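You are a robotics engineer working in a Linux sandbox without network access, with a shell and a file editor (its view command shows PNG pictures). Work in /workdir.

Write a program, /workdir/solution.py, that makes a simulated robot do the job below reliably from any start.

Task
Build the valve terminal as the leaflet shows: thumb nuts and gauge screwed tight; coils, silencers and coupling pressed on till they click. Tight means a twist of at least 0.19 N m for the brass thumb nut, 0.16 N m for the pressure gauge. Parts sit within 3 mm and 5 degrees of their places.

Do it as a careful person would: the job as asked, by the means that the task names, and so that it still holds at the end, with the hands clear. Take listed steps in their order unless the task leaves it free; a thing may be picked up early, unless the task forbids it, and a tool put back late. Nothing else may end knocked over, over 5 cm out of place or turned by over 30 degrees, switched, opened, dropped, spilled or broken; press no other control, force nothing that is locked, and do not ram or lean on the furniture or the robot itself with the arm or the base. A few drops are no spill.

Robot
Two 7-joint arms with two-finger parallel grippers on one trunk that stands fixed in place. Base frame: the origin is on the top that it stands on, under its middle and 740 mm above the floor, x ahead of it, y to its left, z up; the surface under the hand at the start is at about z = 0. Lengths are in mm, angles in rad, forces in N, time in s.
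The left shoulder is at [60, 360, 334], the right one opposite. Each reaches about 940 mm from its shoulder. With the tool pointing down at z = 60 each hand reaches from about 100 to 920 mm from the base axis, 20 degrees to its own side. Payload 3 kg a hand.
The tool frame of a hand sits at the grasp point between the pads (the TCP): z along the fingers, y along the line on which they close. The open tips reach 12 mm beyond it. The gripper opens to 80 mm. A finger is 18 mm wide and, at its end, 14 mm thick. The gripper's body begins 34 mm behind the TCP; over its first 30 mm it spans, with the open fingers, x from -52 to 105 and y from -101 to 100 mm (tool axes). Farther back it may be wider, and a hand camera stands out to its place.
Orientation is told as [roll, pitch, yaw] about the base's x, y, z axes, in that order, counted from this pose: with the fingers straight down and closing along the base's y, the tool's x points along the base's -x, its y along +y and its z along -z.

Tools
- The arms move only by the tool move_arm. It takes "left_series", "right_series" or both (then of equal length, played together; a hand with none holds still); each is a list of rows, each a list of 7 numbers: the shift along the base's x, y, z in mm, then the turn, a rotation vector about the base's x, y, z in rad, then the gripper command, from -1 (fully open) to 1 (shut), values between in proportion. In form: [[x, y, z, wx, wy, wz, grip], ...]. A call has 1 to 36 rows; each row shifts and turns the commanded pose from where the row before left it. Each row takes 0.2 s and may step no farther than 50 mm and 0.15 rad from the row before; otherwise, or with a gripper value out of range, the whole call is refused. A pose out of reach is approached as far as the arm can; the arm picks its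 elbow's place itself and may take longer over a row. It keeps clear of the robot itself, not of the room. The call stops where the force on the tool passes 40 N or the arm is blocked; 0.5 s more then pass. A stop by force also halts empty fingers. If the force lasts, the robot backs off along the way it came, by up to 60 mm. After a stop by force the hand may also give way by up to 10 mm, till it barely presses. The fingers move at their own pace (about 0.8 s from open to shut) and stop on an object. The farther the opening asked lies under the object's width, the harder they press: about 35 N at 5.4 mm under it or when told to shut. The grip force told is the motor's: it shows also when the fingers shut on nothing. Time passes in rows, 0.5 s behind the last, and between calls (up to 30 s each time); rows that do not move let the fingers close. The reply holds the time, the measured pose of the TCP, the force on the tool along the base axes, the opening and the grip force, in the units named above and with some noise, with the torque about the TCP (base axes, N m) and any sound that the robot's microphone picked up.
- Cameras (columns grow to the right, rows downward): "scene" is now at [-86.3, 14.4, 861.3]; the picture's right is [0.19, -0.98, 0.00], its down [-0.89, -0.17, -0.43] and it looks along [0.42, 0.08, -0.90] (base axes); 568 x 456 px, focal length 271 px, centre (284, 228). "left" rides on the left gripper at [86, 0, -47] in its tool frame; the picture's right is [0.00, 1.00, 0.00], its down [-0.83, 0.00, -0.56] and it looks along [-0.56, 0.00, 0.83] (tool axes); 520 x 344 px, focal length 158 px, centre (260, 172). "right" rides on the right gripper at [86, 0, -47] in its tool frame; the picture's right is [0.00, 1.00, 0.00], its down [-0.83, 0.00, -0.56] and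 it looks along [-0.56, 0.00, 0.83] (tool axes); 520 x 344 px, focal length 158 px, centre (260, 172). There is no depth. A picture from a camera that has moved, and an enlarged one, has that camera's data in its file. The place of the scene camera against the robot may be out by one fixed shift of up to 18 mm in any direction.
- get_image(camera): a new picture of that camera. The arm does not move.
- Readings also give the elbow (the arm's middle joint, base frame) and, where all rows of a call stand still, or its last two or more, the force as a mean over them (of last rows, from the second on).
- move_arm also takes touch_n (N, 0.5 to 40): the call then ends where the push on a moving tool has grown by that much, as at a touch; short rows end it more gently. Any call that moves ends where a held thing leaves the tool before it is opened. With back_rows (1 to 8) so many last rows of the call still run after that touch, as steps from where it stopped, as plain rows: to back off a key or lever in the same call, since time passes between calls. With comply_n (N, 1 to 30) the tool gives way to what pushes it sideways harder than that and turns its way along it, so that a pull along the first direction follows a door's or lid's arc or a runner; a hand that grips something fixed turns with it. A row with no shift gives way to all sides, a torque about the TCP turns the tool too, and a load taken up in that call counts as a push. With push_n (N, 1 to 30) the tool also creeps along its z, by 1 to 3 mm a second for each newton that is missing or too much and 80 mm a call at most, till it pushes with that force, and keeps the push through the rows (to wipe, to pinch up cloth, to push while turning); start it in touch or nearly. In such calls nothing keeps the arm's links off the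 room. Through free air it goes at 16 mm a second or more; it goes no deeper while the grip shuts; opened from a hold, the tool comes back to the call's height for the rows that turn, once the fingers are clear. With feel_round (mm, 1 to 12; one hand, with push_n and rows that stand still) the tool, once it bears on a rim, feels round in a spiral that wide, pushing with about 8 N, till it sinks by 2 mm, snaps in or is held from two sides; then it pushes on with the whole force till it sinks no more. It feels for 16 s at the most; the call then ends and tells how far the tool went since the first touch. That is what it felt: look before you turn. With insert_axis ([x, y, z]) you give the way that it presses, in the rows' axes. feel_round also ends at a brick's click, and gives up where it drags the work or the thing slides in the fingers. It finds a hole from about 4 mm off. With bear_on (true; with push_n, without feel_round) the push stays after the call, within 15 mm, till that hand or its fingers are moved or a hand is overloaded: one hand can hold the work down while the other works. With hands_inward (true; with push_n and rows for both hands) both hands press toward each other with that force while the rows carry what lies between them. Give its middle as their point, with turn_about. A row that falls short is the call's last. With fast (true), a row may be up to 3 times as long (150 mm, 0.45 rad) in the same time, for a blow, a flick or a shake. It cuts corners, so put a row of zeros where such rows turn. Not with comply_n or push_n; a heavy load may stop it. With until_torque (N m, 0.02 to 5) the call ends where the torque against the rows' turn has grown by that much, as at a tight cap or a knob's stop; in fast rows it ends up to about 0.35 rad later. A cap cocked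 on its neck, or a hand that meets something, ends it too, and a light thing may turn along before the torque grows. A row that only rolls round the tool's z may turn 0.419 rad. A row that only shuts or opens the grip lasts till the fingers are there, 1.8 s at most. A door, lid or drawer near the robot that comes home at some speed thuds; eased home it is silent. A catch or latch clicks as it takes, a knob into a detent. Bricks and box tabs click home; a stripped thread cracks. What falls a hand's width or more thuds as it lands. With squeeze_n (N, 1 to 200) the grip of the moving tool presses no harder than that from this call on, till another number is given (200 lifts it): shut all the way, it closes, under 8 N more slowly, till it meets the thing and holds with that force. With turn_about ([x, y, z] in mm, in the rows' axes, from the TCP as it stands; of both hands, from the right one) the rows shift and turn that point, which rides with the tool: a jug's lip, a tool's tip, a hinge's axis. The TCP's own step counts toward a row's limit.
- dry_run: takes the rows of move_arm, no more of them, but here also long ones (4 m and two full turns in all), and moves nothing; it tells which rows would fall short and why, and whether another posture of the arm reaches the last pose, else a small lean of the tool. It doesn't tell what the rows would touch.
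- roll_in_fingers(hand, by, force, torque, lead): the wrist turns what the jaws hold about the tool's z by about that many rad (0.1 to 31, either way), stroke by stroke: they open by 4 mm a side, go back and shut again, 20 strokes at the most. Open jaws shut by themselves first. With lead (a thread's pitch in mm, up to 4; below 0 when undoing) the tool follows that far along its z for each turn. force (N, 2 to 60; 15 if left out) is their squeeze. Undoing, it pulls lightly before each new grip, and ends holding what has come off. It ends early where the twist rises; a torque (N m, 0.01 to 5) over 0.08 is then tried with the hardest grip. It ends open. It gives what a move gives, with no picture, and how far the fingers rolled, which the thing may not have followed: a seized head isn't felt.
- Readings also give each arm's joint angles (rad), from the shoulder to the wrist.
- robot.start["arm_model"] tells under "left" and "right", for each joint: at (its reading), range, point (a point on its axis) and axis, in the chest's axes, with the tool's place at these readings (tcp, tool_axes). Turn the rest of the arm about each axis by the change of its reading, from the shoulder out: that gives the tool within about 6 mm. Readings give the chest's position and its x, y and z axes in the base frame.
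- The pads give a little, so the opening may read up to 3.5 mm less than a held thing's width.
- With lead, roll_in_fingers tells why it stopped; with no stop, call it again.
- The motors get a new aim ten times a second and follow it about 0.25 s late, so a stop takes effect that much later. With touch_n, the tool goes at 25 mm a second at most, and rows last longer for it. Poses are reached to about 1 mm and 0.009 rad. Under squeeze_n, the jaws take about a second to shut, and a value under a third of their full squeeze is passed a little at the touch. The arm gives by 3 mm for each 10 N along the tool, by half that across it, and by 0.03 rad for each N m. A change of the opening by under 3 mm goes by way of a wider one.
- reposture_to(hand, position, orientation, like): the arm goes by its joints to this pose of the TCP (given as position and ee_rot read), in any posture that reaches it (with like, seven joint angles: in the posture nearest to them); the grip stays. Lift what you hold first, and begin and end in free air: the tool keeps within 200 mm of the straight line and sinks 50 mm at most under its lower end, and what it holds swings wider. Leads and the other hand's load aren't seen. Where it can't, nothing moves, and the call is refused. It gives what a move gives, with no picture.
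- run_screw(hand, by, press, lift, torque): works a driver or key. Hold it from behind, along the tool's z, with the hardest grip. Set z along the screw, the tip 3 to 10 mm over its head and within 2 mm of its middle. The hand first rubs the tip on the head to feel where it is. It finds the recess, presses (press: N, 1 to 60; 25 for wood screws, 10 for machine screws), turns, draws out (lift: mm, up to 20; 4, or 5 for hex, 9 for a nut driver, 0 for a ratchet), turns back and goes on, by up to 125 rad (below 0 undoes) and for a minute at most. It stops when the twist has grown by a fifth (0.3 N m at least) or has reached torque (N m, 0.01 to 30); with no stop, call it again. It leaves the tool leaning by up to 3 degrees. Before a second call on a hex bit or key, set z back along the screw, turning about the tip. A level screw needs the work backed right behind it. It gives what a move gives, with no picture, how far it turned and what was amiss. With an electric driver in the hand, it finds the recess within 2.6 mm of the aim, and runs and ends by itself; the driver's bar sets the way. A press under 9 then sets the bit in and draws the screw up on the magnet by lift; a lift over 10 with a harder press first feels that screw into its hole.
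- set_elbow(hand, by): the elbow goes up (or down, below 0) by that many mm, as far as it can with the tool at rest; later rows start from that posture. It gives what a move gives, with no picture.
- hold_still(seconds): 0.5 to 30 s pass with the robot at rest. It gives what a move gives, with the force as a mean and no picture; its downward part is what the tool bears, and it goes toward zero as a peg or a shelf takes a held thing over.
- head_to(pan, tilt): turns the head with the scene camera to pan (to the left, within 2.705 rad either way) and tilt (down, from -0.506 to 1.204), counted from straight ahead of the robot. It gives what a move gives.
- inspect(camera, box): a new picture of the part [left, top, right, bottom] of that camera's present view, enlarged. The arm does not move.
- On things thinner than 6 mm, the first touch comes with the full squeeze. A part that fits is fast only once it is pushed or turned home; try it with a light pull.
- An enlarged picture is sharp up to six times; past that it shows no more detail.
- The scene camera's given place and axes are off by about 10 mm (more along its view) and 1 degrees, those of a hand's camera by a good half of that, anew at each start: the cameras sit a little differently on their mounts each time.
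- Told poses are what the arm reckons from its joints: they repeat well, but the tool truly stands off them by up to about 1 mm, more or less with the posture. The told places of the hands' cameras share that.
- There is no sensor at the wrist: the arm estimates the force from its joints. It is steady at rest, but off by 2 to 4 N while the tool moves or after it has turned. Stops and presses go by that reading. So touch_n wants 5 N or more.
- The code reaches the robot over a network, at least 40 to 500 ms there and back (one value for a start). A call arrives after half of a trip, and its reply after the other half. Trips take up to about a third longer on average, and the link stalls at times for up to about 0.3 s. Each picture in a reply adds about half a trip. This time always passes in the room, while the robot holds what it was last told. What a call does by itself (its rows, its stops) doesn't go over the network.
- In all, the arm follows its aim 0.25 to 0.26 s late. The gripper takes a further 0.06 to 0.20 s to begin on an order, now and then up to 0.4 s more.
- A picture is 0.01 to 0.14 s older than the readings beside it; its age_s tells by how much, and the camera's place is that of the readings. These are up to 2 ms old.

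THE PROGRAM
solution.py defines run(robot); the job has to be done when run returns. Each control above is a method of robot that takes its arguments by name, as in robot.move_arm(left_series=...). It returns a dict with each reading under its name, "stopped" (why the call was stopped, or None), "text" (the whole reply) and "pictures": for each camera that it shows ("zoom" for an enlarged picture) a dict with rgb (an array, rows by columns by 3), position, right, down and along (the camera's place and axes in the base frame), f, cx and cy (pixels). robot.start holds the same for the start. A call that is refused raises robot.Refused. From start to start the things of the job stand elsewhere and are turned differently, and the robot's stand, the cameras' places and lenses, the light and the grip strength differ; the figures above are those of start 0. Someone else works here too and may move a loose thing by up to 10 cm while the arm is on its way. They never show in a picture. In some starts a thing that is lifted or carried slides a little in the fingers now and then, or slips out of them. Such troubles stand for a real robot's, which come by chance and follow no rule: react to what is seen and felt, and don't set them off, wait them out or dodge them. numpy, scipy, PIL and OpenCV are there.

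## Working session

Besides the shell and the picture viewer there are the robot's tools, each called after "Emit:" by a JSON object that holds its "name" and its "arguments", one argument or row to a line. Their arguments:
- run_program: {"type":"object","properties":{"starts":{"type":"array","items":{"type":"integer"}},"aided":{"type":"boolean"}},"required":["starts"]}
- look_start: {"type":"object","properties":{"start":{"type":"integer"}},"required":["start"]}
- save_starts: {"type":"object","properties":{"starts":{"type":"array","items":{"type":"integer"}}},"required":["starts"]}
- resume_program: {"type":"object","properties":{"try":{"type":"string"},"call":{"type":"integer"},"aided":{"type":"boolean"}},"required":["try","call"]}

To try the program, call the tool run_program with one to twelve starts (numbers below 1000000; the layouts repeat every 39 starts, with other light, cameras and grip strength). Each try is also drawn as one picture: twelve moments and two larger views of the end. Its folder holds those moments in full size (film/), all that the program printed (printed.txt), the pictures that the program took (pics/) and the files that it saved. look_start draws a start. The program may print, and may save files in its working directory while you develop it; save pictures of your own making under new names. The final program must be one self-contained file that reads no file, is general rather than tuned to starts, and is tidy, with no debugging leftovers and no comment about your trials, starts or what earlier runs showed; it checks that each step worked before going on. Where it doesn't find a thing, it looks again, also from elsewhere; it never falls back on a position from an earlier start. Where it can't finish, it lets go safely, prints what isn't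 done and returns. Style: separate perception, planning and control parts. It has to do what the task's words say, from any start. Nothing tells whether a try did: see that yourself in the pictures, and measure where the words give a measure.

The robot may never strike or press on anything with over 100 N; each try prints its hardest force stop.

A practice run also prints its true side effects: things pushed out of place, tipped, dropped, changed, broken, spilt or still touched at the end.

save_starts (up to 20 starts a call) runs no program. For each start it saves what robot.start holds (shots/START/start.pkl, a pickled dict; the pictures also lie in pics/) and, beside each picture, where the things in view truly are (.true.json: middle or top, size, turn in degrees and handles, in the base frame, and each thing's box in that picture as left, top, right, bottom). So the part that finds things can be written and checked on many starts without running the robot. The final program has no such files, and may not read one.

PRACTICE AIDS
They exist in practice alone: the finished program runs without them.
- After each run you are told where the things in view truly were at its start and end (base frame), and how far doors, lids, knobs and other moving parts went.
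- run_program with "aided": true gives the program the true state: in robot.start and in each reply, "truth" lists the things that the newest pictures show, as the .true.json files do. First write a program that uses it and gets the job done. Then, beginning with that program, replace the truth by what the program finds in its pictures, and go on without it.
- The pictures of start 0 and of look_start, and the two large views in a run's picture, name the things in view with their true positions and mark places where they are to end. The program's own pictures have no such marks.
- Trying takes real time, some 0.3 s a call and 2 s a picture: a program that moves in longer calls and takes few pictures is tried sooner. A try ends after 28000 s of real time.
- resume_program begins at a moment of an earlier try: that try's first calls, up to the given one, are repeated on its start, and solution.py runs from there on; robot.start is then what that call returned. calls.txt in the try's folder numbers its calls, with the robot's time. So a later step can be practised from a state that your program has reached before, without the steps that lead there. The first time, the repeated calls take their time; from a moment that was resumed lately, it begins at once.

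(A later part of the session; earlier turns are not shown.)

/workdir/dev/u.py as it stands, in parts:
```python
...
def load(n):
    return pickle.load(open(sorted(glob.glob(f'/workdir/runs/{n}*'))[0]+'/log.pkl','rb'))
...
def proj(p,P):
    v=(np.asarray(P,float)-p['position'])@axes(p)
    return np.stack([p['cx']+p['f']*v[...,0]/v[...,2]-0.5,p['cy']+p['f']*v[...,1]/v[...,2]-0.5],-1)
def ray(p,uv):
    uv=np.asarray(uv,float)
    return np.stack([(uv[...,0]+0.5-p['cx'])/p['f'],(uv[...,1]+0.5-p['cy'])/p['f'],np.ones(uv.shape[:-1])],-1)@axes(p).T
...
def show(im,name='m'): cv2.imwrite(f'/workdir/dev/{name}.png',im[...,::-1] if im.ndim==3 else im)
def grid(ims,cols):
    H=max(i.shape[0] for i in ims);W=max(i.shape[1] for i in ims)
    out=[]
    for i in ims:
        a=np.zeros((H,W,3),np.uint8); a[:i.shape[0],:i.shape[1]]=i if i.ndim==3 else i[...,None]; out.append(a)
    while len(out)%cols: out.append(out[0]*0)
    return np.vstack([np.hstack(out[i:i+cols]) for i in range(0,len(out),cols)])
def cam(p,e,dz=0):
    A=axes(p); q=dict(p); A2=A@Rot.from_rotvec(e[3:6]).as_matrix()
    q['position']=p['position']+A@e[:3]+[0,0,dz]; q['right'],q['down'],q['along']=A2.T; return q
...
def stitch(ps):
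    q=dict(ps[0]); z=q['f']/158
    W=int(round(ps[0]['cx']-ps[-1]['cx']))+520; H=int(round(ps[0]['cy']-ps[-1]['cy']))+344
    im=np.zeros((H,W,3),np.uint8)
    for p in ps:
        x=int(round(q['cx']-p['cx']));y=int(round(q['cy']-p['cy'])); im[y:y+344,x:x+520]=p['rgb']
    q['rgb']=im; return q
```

```bash
cd /workdir && cat dev/u.py dev/kin0.py dev/xlib.py dev/mont.py; cat solution.py | tail -80
```

```text
import pickle,cv2,numpy as np,glob
from scipy.spatial.transform import Rotation as Rot
from scipy.optimize import least_squares
np.set_printoptions(precision=3,suppress=True,linewidth=170)
def load(n):
    return pickle.load(open(sorted(glob.glob(f'/workdir/runs/{n}*'))[0]+'/log.pkl','rb'))
def axes(p): return np.array([p['right'],p['down'],p['along']]).T
def proj(p,P):
    v=(np.asarray(P,float)-p['position'])@axes(p)
    return np.stack([p['cx']+p['f']*v[...,0]/v[...,2]-0.5,p['cy']+p['f']*v[...,1]/v[...,2]-0.5],-1)
def ray(p,uv):
    uv=np.asarray(uv,float)
    return np.stack([(uv[...,0]+0.5-p['cx'])/p['f'],(uv[...,1]+0.5-p['cy'])/p['f'],np.ones(uv.shape[:-1])],-1)@axes(p).T
def onz(p,uv,z):
    d=ray(p,uv); return p['position']+d*((z-p['position'][2])/d[...,2:3])
def ortho(p,c,half,z,res):
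    xs=c[0]+half[0]-np.arange(0,2*half[0],res); ys=c[1]+half[1]-np.arange(0,2*half[1],res)
    X,Y=np.meshgrid(xs,ys,indexing='ij'); uv=proj(p,np.stack([X,Y,X*0+z],-1)).astype(np.float32)
    return cv2.remap(p['rgb'],uv[...,0],uv[...,1],cv2.INTER_CUBIC)
def show(im,name='m'): cv2.imwrite(f'/workdir/dev/{name}.png',im[...,::-1] if im.ndim==3 else im)
def grid(ims,cols):
    H=max(i.shape[0] for i in ims);W=max(i.shape[1] for i in ims)
    out=[]
    for i in ims:
        a=np.zeros((H,W,3),np.uint8); a[:i.shape[0],:i.shape[1]]=i if i.ndim==3 else i[...,None]; out.append(a)
    while len(out)%cols: out.append(out[0]*0)
    return np.vstack([np.hstack(out[i:i+cols]) for i in range(0,len(out),cols)])
def cam(p,e,dz=0):
    A=axes(p); q=dict(p); A2=A@Rot.from_rotvec(e[3:6]).as_matrix()
    q['position']=p['position']+A@e[:3]+[0,0,dz]; q['right'],q['down'],q['along']=A2.T; return q
def planeview(p,o,ex,ey,w,h,res):
    "o = centre, ex = picture right, ey = picture down"
    X,Y=np.meshgrid(np.arange(-w/2,w/2,res),np.arange(-h/2,h/2,res))
    P=np.array(o,float)+X[...,None]*np.array(ex,float)+Y[...,None]*np.array(ey,float)
    uv=proj(p,P).astype(np.float32); return cv2.remap(p['rgb'],uv[...,0],uv[...,1],cv2.INTER_CUBIC)
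def ticks(im,res,step=10,x0=0,y0=0,sy=1):
    im=im.copy();H,W=im.shape[:2];ov=im.copy()
    for k in range(-100,100):
        x=int(round(W/2+(k*step-x0)/res)); y=int(round(H/2+sy*(k*step-y0)/res))
        if 0<=x<W: cv2.line(ov,(x,0),(x,H),(255,0,0),1); cv2.putText(im,str(k*step),(x+1,10),0,0.35,(255,255,0));cv2.putText(ov,str(k*step),(x+1,10),0,0.35,(255,255,0))
        if 0<=y<H: cv2.line(ov,(0,y),(W,y),(255,0,0),1); cv2.putText(im,str(k*step),(1,y-1),0,0.35,(255,255,0));cv2.putText(ov,str(k*step),(1,y-1),0,0.35,(255,255,0))
    return cv2.addWeighted(im,0.75,ov,0.25,0)
def stitch(ps):
    q=dict(ps[0]); z=q['f']/158
    W=int(round(ps[0]['cx']-ps[-1]['cx']))+520; H=int(round(ps[0]['cy']-ps[-1]['cy']))+344
    im=np.zeros((H,W,3),np.uint8)
    for p in ps:
        x=int(round(q['cx']-p['cx']));y=int(round(q['cy']-p['cy'])); im[y:y+344,x:x+520]=p['rgb']
    q['rgb']=im; return q
QLO=np.array([-2.862,-1.728,-2.862,0.105,-2.862,-0.576,-3.648]);QHI=np.array([2.862,1.728,2.862,3.037,2.862,3.124,2.077])
S=np.array([60,-360,334.]);M=np.diag([1.,-1,1])
def Rz(a):
    a=np.asarray(a,float);c,s=np.cos(a),np.sin(a);o=np.zeros_like(c)
    return np.stack([c,-s,o,s,c,o,o,o,o+1],-1).reshape(a.shape+(3,3))
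def Ry(a):
    a=np.asarray(a,float);c,s=np.cos(a),np.sin(a);o=np.zeros_like(c)
    return np.stack([c,o,s,o,o+1,o,-s,o,c],-1).reshape(a.shape+(3,3))
def fk(q):
    R1=Rz(q[0]);R2=R1@Ry(q[1]);R3=R2@Rz(q[2]);E=S+R3@[82.5,0,316];R4=R3@Ry(q[3]);W=E+R4@[-82.5,0,384]
    R5=R4@Rz(q[4]);R6=R5@Ry(q[5]);P=W+R6@[-88,0,207];R7=R6@Rz(q[6])
    ax=np.array([R1[:,2],R2[:,1],R3[:,2],R4[:,1],R5[:,2],R6[:,1],R7[:,2]]);pt=np.array([S,S,S,E,W,W,P])
    return P,R7,np.vstack([np.cross(ax,P-pt).T,ax.T]),E,W
def ik(p,R,q7):
    R6=R@Rz(-q7);W=p-R6@[-88,0,207];v=S-W;d=np.linalg.norm(v,axis=1)
    a,b=np.hypot(82.5,316),np.hypot(82.5,384)
    with np.errstate(invalid='ignore'):
        q4=np.arccos((d*d-a*a-b*b)/(2*a*b))+np.arctan2(82.5,316)+np.arctan2(82.5,384)
        v4=-(np.array([-82.5,0,384])+Ry(-q4)@[82.5,0,316]);v6=np.einsum('nij,ni->nj',R6,v)
        out=[]
        for sg in (1,-1):
            q6=-np.arctan2(v6[:,0],v6[:,2])+sg*np.arccos(v4[:,2]/np.hypot(v6[:,0],v6[:,2])); q6=(q6+1.8)%(2*np.pi)-1.8
            v5=np.einsum('nij,nj->ni',Ry(q6),v6);q5=np.arctan2(0,v4[:,0])-np.arctan2(v5[:,1],v5[:,0]);q5=(q5+np.pi)%(2*np.pi)-np.pi
            R3=R6@Ry(-q6)@Rz(-q5)@Ry(-q4)
            for s in (1,-1):
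                out.append(np.stack([np.arctan2(s*R3[:,1,2],s*R3[:,0,2]),s*np.arccos(R3[:,2,2]),np.arctan2(s*R3[:,2,1],-s*R3[:,2,0]),q4,q5,q6,q7],1))
    q=np.vstack(out);return q[((q>QLO)&(q<QHI)).all(1)]
def best(p,R,f=None):
    q=ik(np.array(p,float),R,np.arange(-3.6,2.05,0.03))
    if f is not None: q=q[f(q)]
    m=np.minimum(q-QLO,QHI-q)*[1,1,1,3,1,1,1]
    return q[np.argmax(m.min(1))]
import numpy as np, pickle, time
from scipy.spatial.transform import Rotation as Rot
R0=np.diag([-1.,1,-1])
def ori(yaw=0,pitch=0,roll=0): return Rot.from_euler('xyz',[roll,pitch,yaw]).as_matrix()@R0
class X:
    def __init__(s,robot):
        s.r=robot; s.last=dict(robot.start); s.g={'left':-1,'right':-1}; s.log=[]
    def upd(s,r):
        for k,v in r.items(): s.last[k]=v
        return r
    def pose(s,h):
        return np.array(s.last[h+'_position'],float), Rot.from_euler('xyz',s.last[h+'_ee_rot']).as_matrix()@R0
    def rows(s,h,p,R,step=40,g=None,rs=0.13):
        p0,Ra=s.pose(h)
        if R is None: R=Ra
        d=np.array(p,float)-p0; w=Rot.from_matrix(R@Ra.T).as_rotvec()
        n=int(max(1,np.ceil(np.linalg.norm(d)/step),np.ceil(np.linalg.norm(w)/rs)))
        if g is not None: s.g[h]=g
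        return [[*map(float,d/n),*map(float,w/n),float(s.g[h])]]*n
    def mv(s,h,rows,**k):
        t=time.time(); t0=s.last['time_s']
        r=s.upd(s.r.move_arm(**{h+'_series':rows},**k))
        s.pr(h,r,f'n={len(rows)} real={time.time()-t:.1f} sim={r["time_s"]-t0:.1f}')
        return r
    def pr(s,h,r,x=''):
        extra=[l for l in r['text'].split('\n') if not l.startswith(('left_','right_','chest','head pan','time_s','left joints','right joints','stops so'))]
        print(h[0],r[h+'_position'],r[h+'_ee_rot'],'F',r[h+'_force'],'T',r[h+'_wrist_torque'],'o',r[h+'_opening'],r[h+'_gripper_force'],bool(r['stopped']),extra,x)
    def go(s,h,p,R=None,step=40,g=None,hold=0,**k):
        rows=s.rows(h,p,R,step,g)+[[0,0,0,0,0,0,float(s.g[h])]]*hold
        return s.mv(h,rows,**k)
    def grip(s,h,mm,n=1,**k):
        s.g[h]=1-mm/40.
        return s.mv(h,[[0,0,0,0,0,0,s.g[h]]]*n,**k)
    def pic(s,cam,box=None,tag=''):
        t=time.time()
        r=s.r.get_image(camera=cam) if box is None else s.r.inspect(camera=cam,box=[int(b) for b in box])
        p=dict(list(r['pictures'].values())[0]); p['cam']=cam; p['tag']=tag; p['box']=box
        p['poses']={h:s.pose(h) for h in ('left','right')}; p['truth']=r.get('truth')
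        p['q']={h:s.last[h+'_joint angles'] for h in ('left','right')}
        p['open']={h:s.last[h+'_opening'] for h in ('left','right')}
        s.log.append(p)
        return p
    def campose(s,h):
        p,R=s.pose(h); a=np.array([-0.5624,0,0.8269]); d=np.array([-0.8269,0,-0.5624])
        return p+R@[85.3,0,-47.5],R@[0,1,0],R@d,R@a
    def look(s,h,pt,zoom,tag=''):
        c,r,d,a=s.campose(h); v=np.array(pt)-c
        u=260+158*(v@r)/(v@a); w=172+158*(v@d)/(v@a); W=520/zoom; H=344/zoom
        l=np.clip(u-W/2,0,520-W); t=np.clip(w-H/2,0,344-H)
        return s.pic(h,[l,t,l+W,t+H],tag)
    def save(s): pickle.dump(s.log,open('log.pkl','wb'))

import sys
rad=np.radians
class Y(X):
    B=np.array([355.3,-100,0])
    def fine(x,h,p,R):
        x.go(h,p,R,hold=2); x.go(h,p,R,hold=1)
    def far(x,h,p,yaw):
        y0=x.last[h+'_ee_rot'][2]
        if abs(yaw-y0)>2.5: x.go(h,(np.array(p)+x.pose(h)[0])/2,ori((yaw+y0)/2))
        x.go(h,p,ori(yaw))
    def pick(x,h,xy,z,yaw,w,tag):
        print('== pick',tag)
        x.g[h]=1-(w+16)/40
        x.far(h,[*xy,130],yaw); x.fine(h,[*xy,z+30],ori(yaw)); x.go(h,[*xy,z],ori(yaw),step=15,hold=1)
        x.grip(h,0); x.go(h,[*xy,140],ori(yaw),step=25); x.look(h,x.pose(h)[0]-[0,0,10],3,tag)
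    def over(x,h,xy,z,yaw):
        xy=x.B[:2]+xy; x.far(h,[*xy,140],yaw); x.fine(h,[*xy,z],ori(yaw))
    def release(x,h,w,tag):
        p=x.pose(h)[0]
        x.grip(h,w+8); x.look(h,p-[0,0,15],3,tag+' set'); x.go(h,[*p[:2],140],None)
    def tr(x,n,h='right'):
        x.look(h,x.pose(h)[0]-[0,0,15],3,n)
        print('TRUE',len(x.log)-1,[ (t['centre'],t['yaw'],t['tilt'],t['foot_top_z']) for t in x.log[-1]['truth'] if n in t['name'] and t['centre'][2]>24])
import sys,pickle,cv2,numpy as np,glob
run=sorted(glob.glob(f'/workdir/runs/{sys.argv[1]}*'))[0]
L=pickle.load(open(run+'/log.pkl','rb'))
idx=[int(a) for a in sys.argv[2].split(',')]
cols=int(sys.argv[3]) if len(sys.argv)>3 else 2
sc=float(sys.argv[4]) if len(sys.argv)>4 else 1
ims=[]
H=max(L[i]['rgb'].shape[0] for i in idx);W=max(L[i]['rgb'].shape[1] for i in idx)
for i in idx:
    a=np.zeros((H,W,3),np.uint8); r=L[i]['rgb']; a[:r.shape[0],:r.shape[1]]=r[...,::-1]
    a=cv2.resize(a,None,fx=sc,fy=sc,interpolation=cv2.INTER_CUBIC if sc>1 else cv2.INTER_AREA)
    cv2.putText(a,f"{i} {L[i].get('tag','')}",(3,14),0,0.5,(0,0,255),1); ims.append(a)
while len(ims)%cols: ims.append(ims[0]*0)
cv2.imwrite('/workdir/dev/m.png',np.vstack([np.hstack(ims[i:i+cols]) for i in range(0,len(ims),cols)]))
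    def rows(s,h,p,R,step=40,g=None,rs=0.13):
        p0,Ra=s.pose(h)
        if R is None: R=Ra
        d=np.array(p,float)-p0; w=Rot.from_matrix(R@Ra.T).as_rotvec()
        n=int(max(1,np.ceil(np.linalg.norm(d)/step),np.ceil(np.linalg.norm(w)/rs)))
        if g is not None: s.g[h]=g
        return [[*map(float,d/n),*map(float,w/n),float(s.g[h])]]*n
    def mv(s,h,rows,**k):
        t=time.time(); t0=s.last['time_s']
        r=s.upd(s.r.move_arm(**{h+'_series':rows},**k))
        s.pr(h,r,f'n={len(rows)} real={time.time()-t:.1f} sim={r["time_s"]-t0:.1f}')
        return r
    def pr(s,h,r,x=''):
        extra=[l for l in r['text'].split('\n') if not l.startswith(('left_','right_','chest','head pan','time_s','left joints','right joints','stops so'))]
        print(h[0],r[h+'_position'],r[h+'_ee_rot'],'F',r[h+'_force'],'T',r[h+'_wrist_torque'],'o',r[h+'_opening'],r[h+'_gripper_force'],bool(r['stopped']),extra,x)
    def go(s,h,p,R=None,step=40,g=None,hold=0,**k):
        rows=s.rows(h,p,R,step,g)+[[0,0,0,0,0,0,float(s.g[h])]]*hold
        return s.mv(h,rows,**k)
    def grip(s,h,mm,n=1,**k):
        s.g[h]=1-mm/40.
        return s.mv(h,[[0,0,0,0,0,0,s.g[h]]]*n,**k)
    def pic(s,cam,box=None,tag=''):
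        t=time.time()
        r=s.r.get_image(camera=cam) if box is None else s.r.inspect(camera=cam,box=[int(b) for b in box])
        p=dict(list(r['pictures'].values())[0]); p['cam']=cam; p['tag']=tag; p['box']=box
        p['poses']={h:s.pose(h) for h in ('left','right')}; p['truth']=r.get('truth')
        p['q']={h:s.last[h+'_joint angles'] for h in ('left','right')}
        p['open']={h:s.last[h+'_opening'] for h in ('left','right')}
        s.log.append(p)
        return p
    def campose(s,h):
        p,R=s.pose(h); a=np.array([-0.5624,0,0.8269]); d=np.array([-0.8269,0,-0.5624])
        return p+R@[85.3,0,-47.5],R@[0,1,0],R@d,R@a
    def look(s,h,pt,zoom,tag=''):
        c,r,d,a=s.campose(h); v=np.array(pt)-c
        u=260+158*(v@r)/(v@a); w=172+158*(v@d)/(v@a); W=520/zoom; H=344/zoom
        l=np.clip(u-W/2,0,520-W); t=np.clip(w-H/2,0,344-H)
        return s.pic(h,[l,t,l+W,t+H],tag)
    def save(s): pickle.dump(s.log,open('log.pkl','wb'))

import sys
rad=np.radians
class Y(X):
    B=np.array([355.3,-100,0])
    def fine(x,h,p,R):
        x.go(h,p,R,hold=2); x.go(h,p,R,hold=1)
    def far(x,h,p,yaw):
        y0=x.last[h+'_ee_rot'][2]
        if abs(yaw-y0)>2.5: x.go(h,(np.array(p)+x.pose(h)[0])/2,ori((yaw+y0)/2))
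        x.go(h,p,ori(yaw))
    def pick(x,h,xy,z,yaw,w,tag):
        print('== pick',tag)
        x.g[h]=1-(w+16)/40
        x.far(h,[*xy,130],yaw); x.fine(h,[*xy,z+30],ori(yaw)); x.go(h,[*xy,z],ori(yaw),step=15,hold=1)
        x.grip(h,0); x.go(h,[*xy,140],ori(yaw),step=25); x.look(h,x.pose(h)[0]-[0,0,10],3,tag)
    def over(x,h,xy,z,yaw):
        xy=x.B[:2]+xy; x.far(h,[*xy,140],yaw); x.fine(h,[*xy,z],ori(yaw))
    def release(x,h,w,tag):
        p=x.pose(h)[0]
        x.grip(h,w+8); x.look(h,p-[0,0,15],3,tag+' set'); x.go(h,[*p[:2],140],None)
    def tr(x,n,h='right'):
        x.look(h,x.pose(h)[0]-[0,0,15],3,n)
        print('TRUE',len(x.log)-1,[ (t['centre'],t['yaw'],t['tilt'],t['foot_top_z']) for t in x.log[-1]['truth'] if n in t['name'] and t['centre'][2]>24])
def run(robot):
    import os
    sys.stdout=open('out.txt','w'); print(os.cpu_count(),os.getcwd())
    t=time.process_time(); a=np.random.rand(200000); [np.sin(a) for i in range(100)]; print(time.process_time()-t)
    x=Y(robot); h='right'
    def mosaic(tag):
        for j in range(2):
            for i in range(3): x.pic(h,[173*i,114*j,173*i+173,114*j+114],tag)
    try:
        x.go('left',[330,630,320],ori(0.7))
        for n,c,yaws,zoom in [('nut',(379,-118,8),(0.3,1.6),6),('coupling',(331,-222,17),(0.2,-1.2),6),('sil',(470,-285,22),(0,1.4),6),('bar',(455,-222,4),(0,1.4),5),('gauge',(150,-127,17),(2.2,3.4),6),('valve',(216,9,22),(2.7,1.3),4),('plate',(280,303,12),(1.6,0.6),5),('coil',(467,251,14),(0.4,1.8),6)]:
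            for yaw,d,z in ((yaws[0],50,62 if n not in('gauge','valve','plate','coil','nut') else 98),(yaws[1],-30,100)):
                p=np.array(c)-d*np.array([np.cos(yaw),np.sin(yaw),0])
                x.far(h,[*p[:2],130],yaw); x.go(h,[*p[:2],z],ori(yaw),hold=3); x.look(h,c,zoom,n); x.go(h,[*p[:2],130],ori(yaw))
        for p,yaw in (([400,200,280],1.3),([420,50,280],0),([420,-300,280],0.3),([400,-500,280],-1),([330,-100,250],2.6),([300,100,200],3.6)):
            x.far(h,p,yaw); x.go(h,p,ori(yaw),hold=2); mosaic('mosaic')
    finally: x.save(); sys.stdout.flush()
```

View /workdir/start0/pics/000_scene.png

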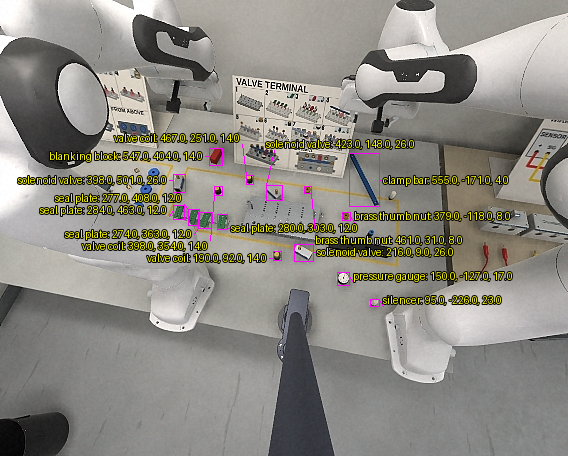

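```bash
cd /workdir && python3 dev/mont.py 009 0,1,2,3,4,5,6,7,8,9,10,11,12,13,14,15 4 0.8; cat shots/0/pics/000_scene.true.json | head -c 2500; ls shots/0/pics
```

```text
{"time_s": 0.0, "things": [{"name": "seal plate", "centre": [280.0, 303.0, 12.0], "size": [24.0, 56.0, 4.0], "yaw": -83.0, "tilt": 0, "foot_top_z": [10.0, 14.0], "box": [217, 214, 227, 229]}, {"name": "solenoid valve", "centre": [216.0, 9.0, 26.0], "size": [24.0, 56.0, 51.0], "yaw": -21.0, "tilt": 0, "foot_top_z": [0.0, 51.0], "box": [294, 244, 313, 261]}, {"name": "seal plate", "centre": [274.0, 363.0, 12.0], "size": [24.0, 56.0, 4.0], "yaw": -96.0, "tilt": 0, "foot_top_z": [10.0, 14.0], "box": [198, 212, 211, 228]}, {"name": "solenoid valve", "centre": [423.0, 148.0, 26.0], "size": [24.0, 56.0, 51.0], "yaw": 143.0, "tilt": 0, "foot_top_z": [0.0, 51.0], "box": [266, 185, 282, 200]}, {"name": "seal plate", "centre": [277.0, 408.0, 12.0], "size": [24.0, 56.0, 4.0], "yaw": -88.0, "tilt": 0, "foot_top_z": [10.0, 14.0], "box": [188, 209, 199, 225]}, {"name": "blanking block", "centre": [547.0, 404.0, 14.0], "size": [24.0, 56.0, 28.0], "yaw": -99.0, "tilt": 0, "foot_top_z": [0.0, 28.0], "box": [209, 148, 222, 165]}, {"name": "seal plate", "centre": [284.0, 463.0, 12.0], "size": [24.0, 56.0, 4.0], "yaw": -87.0, "tilt": 0, "foot_top_z": [10.0, 14.0], "box": [173, 205, 184, 219]}, {"name": "solenoid valve", "centre": [398.0, 501.0, 26.0], "size": [24.0, 56.0, 51.0], "yaw": -82.0, "tilt": 0, "foot_top_z": [0.0, 51.0], "box": [173, 174, 185, 192]}, {"name": "clamp bar", "centre": [555.0, -171.0, 4.0], "size": [240.0, 16.0, 8.0], "yaw": 27.0, "tilt": 0, "foot_top_z": [0.0, 8.0], "box": [349, 153, 379, 206]}, {"name": "brass thumb nut", "centre": [461.0, 31.0, 8.0], "size": [25.0, 25.0, 15.0], "yaw": -10.0, "tilt":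 0, "foot_top_z": [0.0, 15.0], "box": [304, 186, 311, 193]}, {"name": "brass thumb nut", "centre": [379.0, -118.0, 8.0], "size": [25.0, 25.0, 15.0], "yaw": 164.0, "tilt": 0, "foot_top_z": [0.0, 15.0], "box": [342, 212, 350, 220]}, {"name": "valve coil", "centre": [467.0, 251.0, 14.0], "size": [25.0, 25.0, 27.0], "yaw": -45.0, "tilt": 0, "foot_top_z": [0.0, 27.0], "box": [246, 175, 253, 184]}, {"name": "valve coil", "centre": [190.0, 92.0, 14.0], "size": [25.0, 25.0, 27.0], "yaw": 84.0, "tilt": 0, "foot_top_z": [0.0, 27.0], "box": [273, 251, 281, 260]}, {"name": "valve coil", "centre": [398.0, 354.0, 14.0], "size": [25.0, 25.0, 27.0], "yaw": -144.0, "tilt": 0, "foot_top_z": [0.0, 27.0], "box": [214, 186, 222, 195]}, {"name": "pressure gauge", "centre": [150.0, -127.0, 17.0], "size": [36.0, 36.0, 33.0], "yaw": 122.0, "tilt": 0, "foot_top_z": [0.0, 33.0], "box"000_left.json
000_left.png
000_left.true.json
000_right.json
000_right.png
000_right.true.json
000_scene.json
000_scene.png
000_scene.true.json
```

View /workdir/dev/m.png

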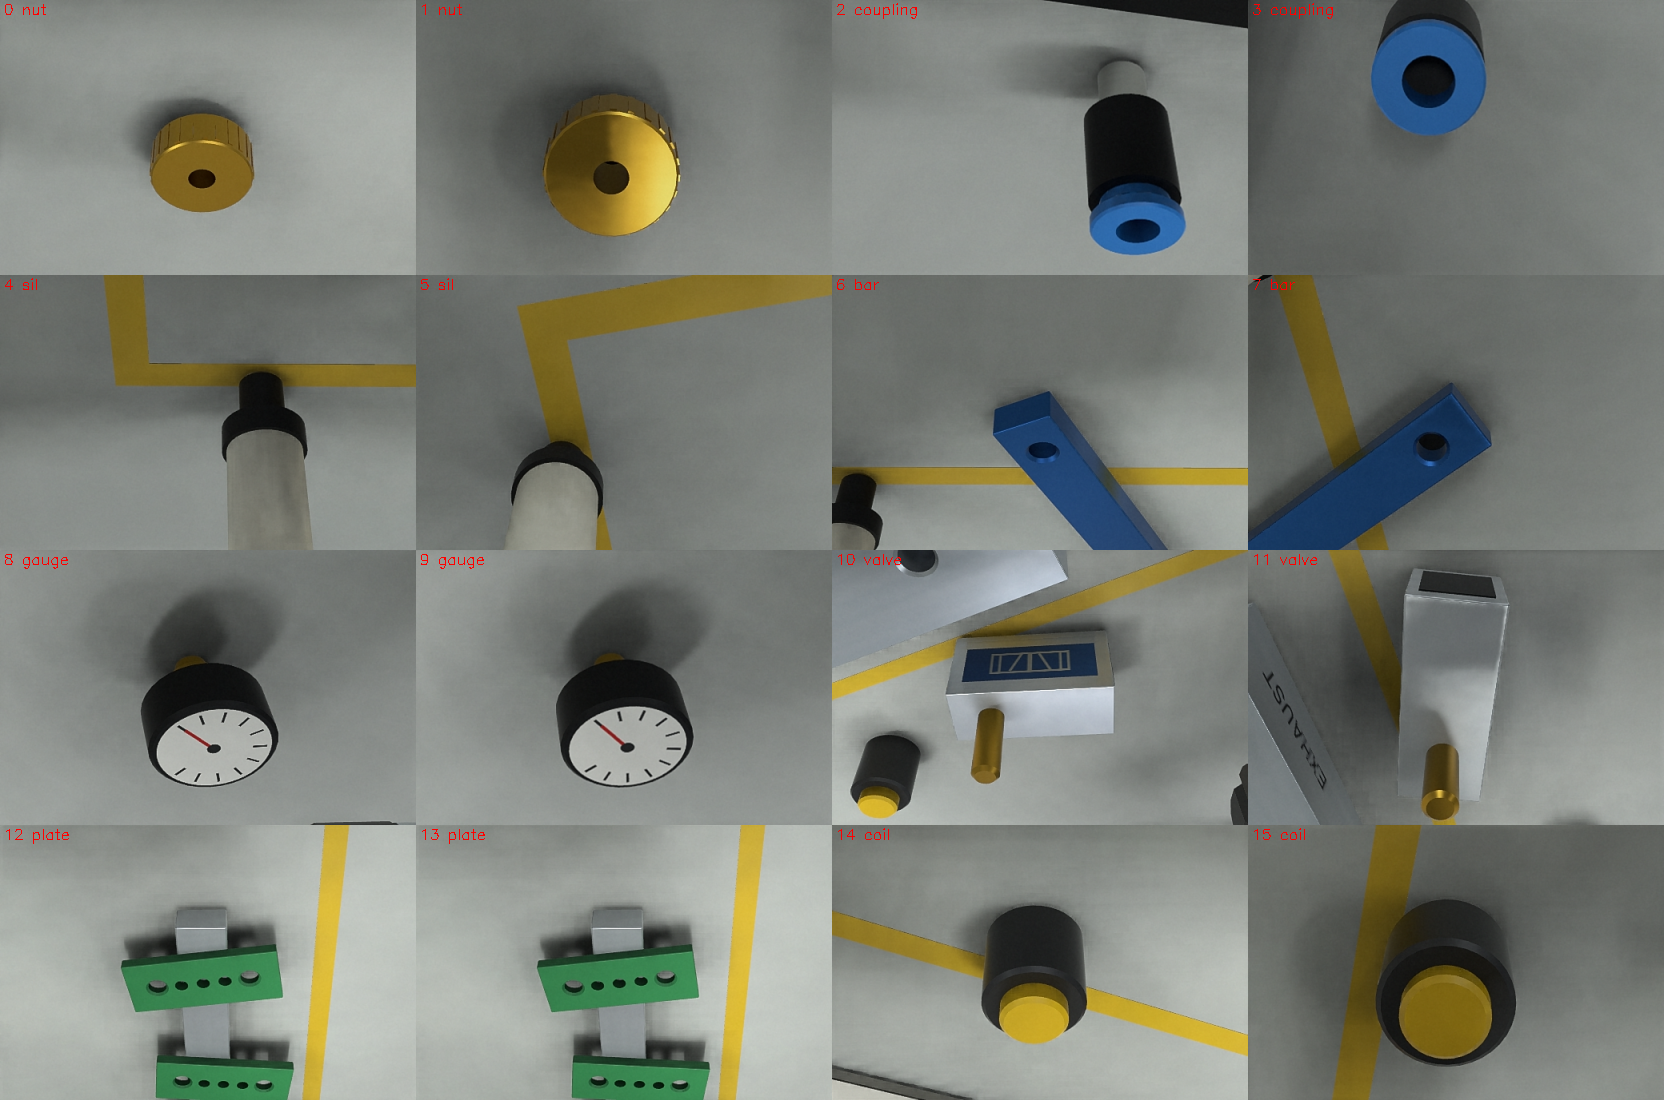

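```bash
cd /workdir && cat > dev/t7.py <<'E'
from u import *
L=load('009'); e=np.load('cal0r.npy'); print(e)
C=[cam(p,e,28-e[8]) for p in L]
for i in range(16):
    p=C[i]; print(i,p['tag'],p['position'],p['f'],[(t['name'],t['centre'],t['size'],t['yaw']) for t in (p['truth'] or [])][:3])
# measure profile: overlay circles
def circ(im,p,c,r,z,col=(255,0,0)):
    a=np.linspace(0,2*np.pi,90); P=np.stack([c[0]+r*np.cos(a),c[1]+r*np.sin(a),a*0+z],1)
    for u,v in proj(p,P): cv2.circle(im,(int((u*2+.5)*8),int((v*2+.5)*8)),6,col,-1,cv2.LINE_AA,3)
def tri(i,j,u,v):
    A=np.zeros((3,3));b=np.zeros(3)
    for p,uv in((C[i],u),(C[j],v)):
        d=ray(p,uv);d/=np.linalg.norm(d);M=np.eye(3)-np.outer(d,d);A+=M;b+=M@p['position']
    return np.linalg.solve(A,b)
s=1/0.8
print(tri(0,1,[202*s,178.5*s],[(611-416)*s,177.5*s]))
print(tri(2,3,[(1138-832)*s,230*s],[(1428.5-1248)*s,81*s]))
print(tri(14,15,[(1033-832)*s,(1021-825)*s],[(1445-1248)*s,(1017-825)*s]))
print(tri(6,7,[(1043-832)*s,(452-275)*s],[(1431-1248)*s,(449-275)*s]))
print(tri(10,11,[(985-832)*s,(775-550)*s],[(1439-1248)*s,(807-550)*s]))
E
cd dev && python3 t7.py
```

```text
[  2.253  -9.16   11.084   0.005   0.003   0.002 355.367 100.153  15.946   0.      8.     44.018   0.   ]
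0 nut [ 248.333 -155.959  143.238] 937.2 [('seal plate', [280.0, 303.0, 12.0], [24.0, 56.0, 4.0], -83.0), ('solenoid valve', [216.0, 9.0, 26.0], [24.0, 56.0, 51.0], -21.0), ('seal plate', [274.0, 363.0, 12.0], [24.0, 56.0, 4.0], -96.0)]
1 nut [ 379.293 -175.185  145.035] 944.5 [('seal plate', [280.0, 303.0, 12.0], [24.0, 56.0, 4.0], -83.0), ('solenoid valve', [216.0, 9.0, 26.0], [24.0, 56.0, 51.0], -21.0), ('seal plate', [274.0, 363.0, 12.0], [24.0, 56.0, 4.0], -96.0)]
2 coupling [ 195.69  -247.189  106.841] 953.7 [('seal plate', [280.0, 303.0, 12.0], [24.0, 56.0, 4.0], -83.0), ('solenoid valve', [216.0, 9.0, 26.0], [24.0, 56.0, 51.0], -21.0), ('seal plate', [274.0, 363.0, 12.0], [24.0, 56.0, 4.0], -96.0)]
3 coupling [ 312.133 -168.052  144.925] 953.7 [('seal plate', [280.0, 303.0, 12.0], [24.0, 56.0, 4.0], -83.0), ('solenoid valve', [216.0, 9.0, 26.0], [24.0, 56.0, 51.0], -21.0), ('seal plate', [274.0, 363.0, 12.0], [24.0, 56.0, 4.0], -96.0)]
4 sil [ 333.503 -283.128  106.92 ] 944.5 [('seal plate', [280.0, 303.0, 12.0], [24.0, 56.0, 4.0], -83.0), ('solenoid valve', [216.0, 9.0, 26.0], [24.0, 56.0, 51.0], -21.0), ('seal plate', [274.0, 363.0, 12.0], [24.0, 56.0, 4.0], -96.0)]
5 sil [ 459.999 -340.852  144.948] 937.2 [('seal plate', [280.0, 303.0, 12.0], [24.0, 56.0, 4.0], -83.0), ('solenoid valve', [216.0, 9.0, 26.0], [24.0, 56.0, 51.0], -21.0), ('seal plate', [274.0, 363.0, 12.0], [24.0, 56.0, 4.0], -96.0)]
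6 bar [ 318.55  -220.199  105.83 ] 787.8 [('seal plate', [280.0, 303.0, 12.0], [24.0, 56.0, 4.0], -83.0), ('solenoid valve', [216.0, 9.0, 26.0], [24.0, 56.0, 51.0], -21.0), ('seal plate', [274.0, 363.0, 12.0], [24.0, 56.0, 4.0], -96.0)]
7 bar [ 443.378 -278.173  144.935] 787.8 [('seal plate', [280.0, 303.0, 12.0], [24.0, 56.0, 4.0], -83.0), ('solenoid valve', [216.0, 9.0, 26.0], [24.0, 56.0, 51.0], -21.0), ('seal plate', [274.0, 363.0, 12.0], [24.0, 56.0, 4.0], -96.0)]
8 gauge [ 277.371 -250.875  172.935] 944.5 [('seal plate', [280.0, 303.0, 12.0], [24.0, 56.0, 4.0], -83.0), ('solenoid valve', [216.0, 9.0, 26.0], [24.0, 56.0, 51.0], -21.0), ('seal plate', [274.0, 363.0, 12.0], [24.0, 56.0, 4.0], -96.0)]
9 gauge [ 276.696 -238.274  172.061] 953.7 [('seal plate', [280.0, 303.0, 12.0], [24.0, 56.0, 4.0], -83.0), ('solenoid valve', [216.0, 9.0, 26.0], [24.0, 56.0, 51.0], -21.0), ('seal plate', [274.0, 363.0, 12.0], [24.0, 56.0, 4.0], -96.0)]
10 valve [339.994 -51.76  143.028] 632.1 [('seal plate', [280.0, 303.0, 12.0], [24.0, 56.0, 4.0], -83.0), ('solenoid valve', [216.0, 9.0, 26.0], [24.0, 56.0, 51.0], -21.0), ('seal plate', [274.0, 363.0, 12.0], [24.0, 56.0, 4.0], -96.0)]
11 valve [199.495 -45.55  145.136] 632.1 [('seal plate', [280.0, 303.0, 12.0], [24.0, 56.0, 4.0], -83.0), ('solenoid valve', [216.0, 9.0, 26.0], [24.0, 56.0, 51.0], -21.0), ('seal plate', [274.0, 363.0, 12.0], [24.0, 56.0, 4.0], -96.0)]
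12 plate [269.188 131.606 174.335] 787.8 [('seal plate', [280.0, 303.0, 12.0], [24.0, 56.0, 4.0], -83.0), ('solenoid valve', [216.0, 9.0, 26.0], [24.0, 56.0, 51.0], -21.0), ('seal plate', [274.0, 363.0, 12.0], [24.0, 56.0, 4.0], -96.0)]
13 plate [269.188 131.506 174.336] 787.8 [('seal plate', [280.0, 303.0, 12.0], [24.0, 56.0, 4.0], -83.0), ('solenoid valve', [216.0, 9.0, 26.0], [24.0, 56.0, 51.0], -21.0), ('seal plate', [274.0, 363.0, 12.0], [24.0, 56.0, 4.0], -96.0)]
14 coil [340.221 199.512 142.543] 937.2 [('seal plate', [280.0, 303.0, 12.0], [24.0, 56.0, 4.0], -83.0), ('solenoid valve', [216.0, 9.0, 26.0], [24.0, 56.0, 51.0], -21.0), ('seal plate', [274.0, 363.0, 12.0], [24.0, 56.0, 4.0], -96.0)]
15 coil [478.126 194.804 143.933] 944.5 [('seal plate', [280.0, 303.0, 12.0], [24.0, 56.0, 4.0], -83.0), ('solenoid valve', [216.0, 9.0, 26.0], [24.0, 56.0, 51.0], -21.0), ('seal plate', [274.0, 363.0, 12.0], [24.0, 56.0, 4.0], -96.0)]
[ 380.106 -117.501   14.941]
[ 322.72  -204.074   33.957]
[467.24  251.494  25.896]
[ 459.418 -219.039    7.779]
[222.031  22.006  50.032]
```

```bash
cd /workdir/dev && cat > t8.py <<'E'
from u import *
import json
B={0:(355,100),1:(355,0),2:(355,0),7:(355,0),3:(355,-100),8:(355,-100),13:(355,-100),4:(305,-100),5:(305,0),6:(355,-200),12:(355,-200),9:(355,50),10:(355,-300),11:(355,-150),14:(355,-400),19:(355,-400),15:(255,-150),16:(305,-50),17:(355,-50),18:(355,100)}
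col={'seal plate':(0,160,0),'solenoid valve':(90,90,200),'blanking block':(255,0,0),'clamp bar':(0,0,255),'brass thumb nut':(200,150,0),'valve coil':(0,0,0),'pressure gauge':(255,0,255),'silencer':(0,200,200),'hose coupling':(0,120,255)}
ims=[np.full((950,1700,3),255,np.uint8) for _ in range(2)]
for s in range(20):
    T={}
    for c in('scene','left','right'):
        for t in json.load(open(f'../shots/{s}/pics/000_{c}.true.json'))['things']: T[(t['name'],tuple(t['centre']))]=t
    for t in T.values():
        if t['name']=='valve leaflet' and s<3: print(t)
        if t['name'] in('piston spring','cylinder cap') and s==3: print(t)
        for k,im in enumerate(ims):
            c=np.array(t['centre'][:2])-(np.array(B[s])-[355,0] if k==0 else 0)
            a=np.radians(t['yaw']);R=np.array([[np.cos(a),-np.sin(a)],[np.sin(a),np.cos(a)]])
            P=c+np.array([[1,1],[1,-1],[-1,-1],[-1,1]])*t['size'][:2]/2@R.T
            cv2.polylines(im,[np.stack([750-P[:,1],800-P[:,0]],1).astype(np.int32)],True,col.get(t['name'],(170,170,170)),1)
for im in ims:
    for y in range(-900,800,100): cv2.putText(im,str(y),(750-y,940),0,0.4,(0,0,0))
    for x in range(-100,800,100): cv2.putText(im,str(x),(0,800-x),0,0.4,(0,0,0))
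for y in(360,-360):
    for r in(190,290,800): cv2.circle(ims[1],(750-y,740),r,(200,200,0),1)
show(cv2.resize(np.vstack(ims),None,fx=.8,fy=.8,interpolation=cv2.INTER_AREA))
L=load('009'); e=np.load('cal0r.npy')
out=[]
for k in range(6):
    q=stitch([cam(p,e,28-e[8]) for p in L[16+6*k:22+6*k]]); out.append(cv2.resize(q['rgb'],None,fx=.6,fy=.6,interpolation=cv2.INTER_AREA))
show(grid(out,2),'m2')
E
python3 t8.py
```

```text
(no output)
```

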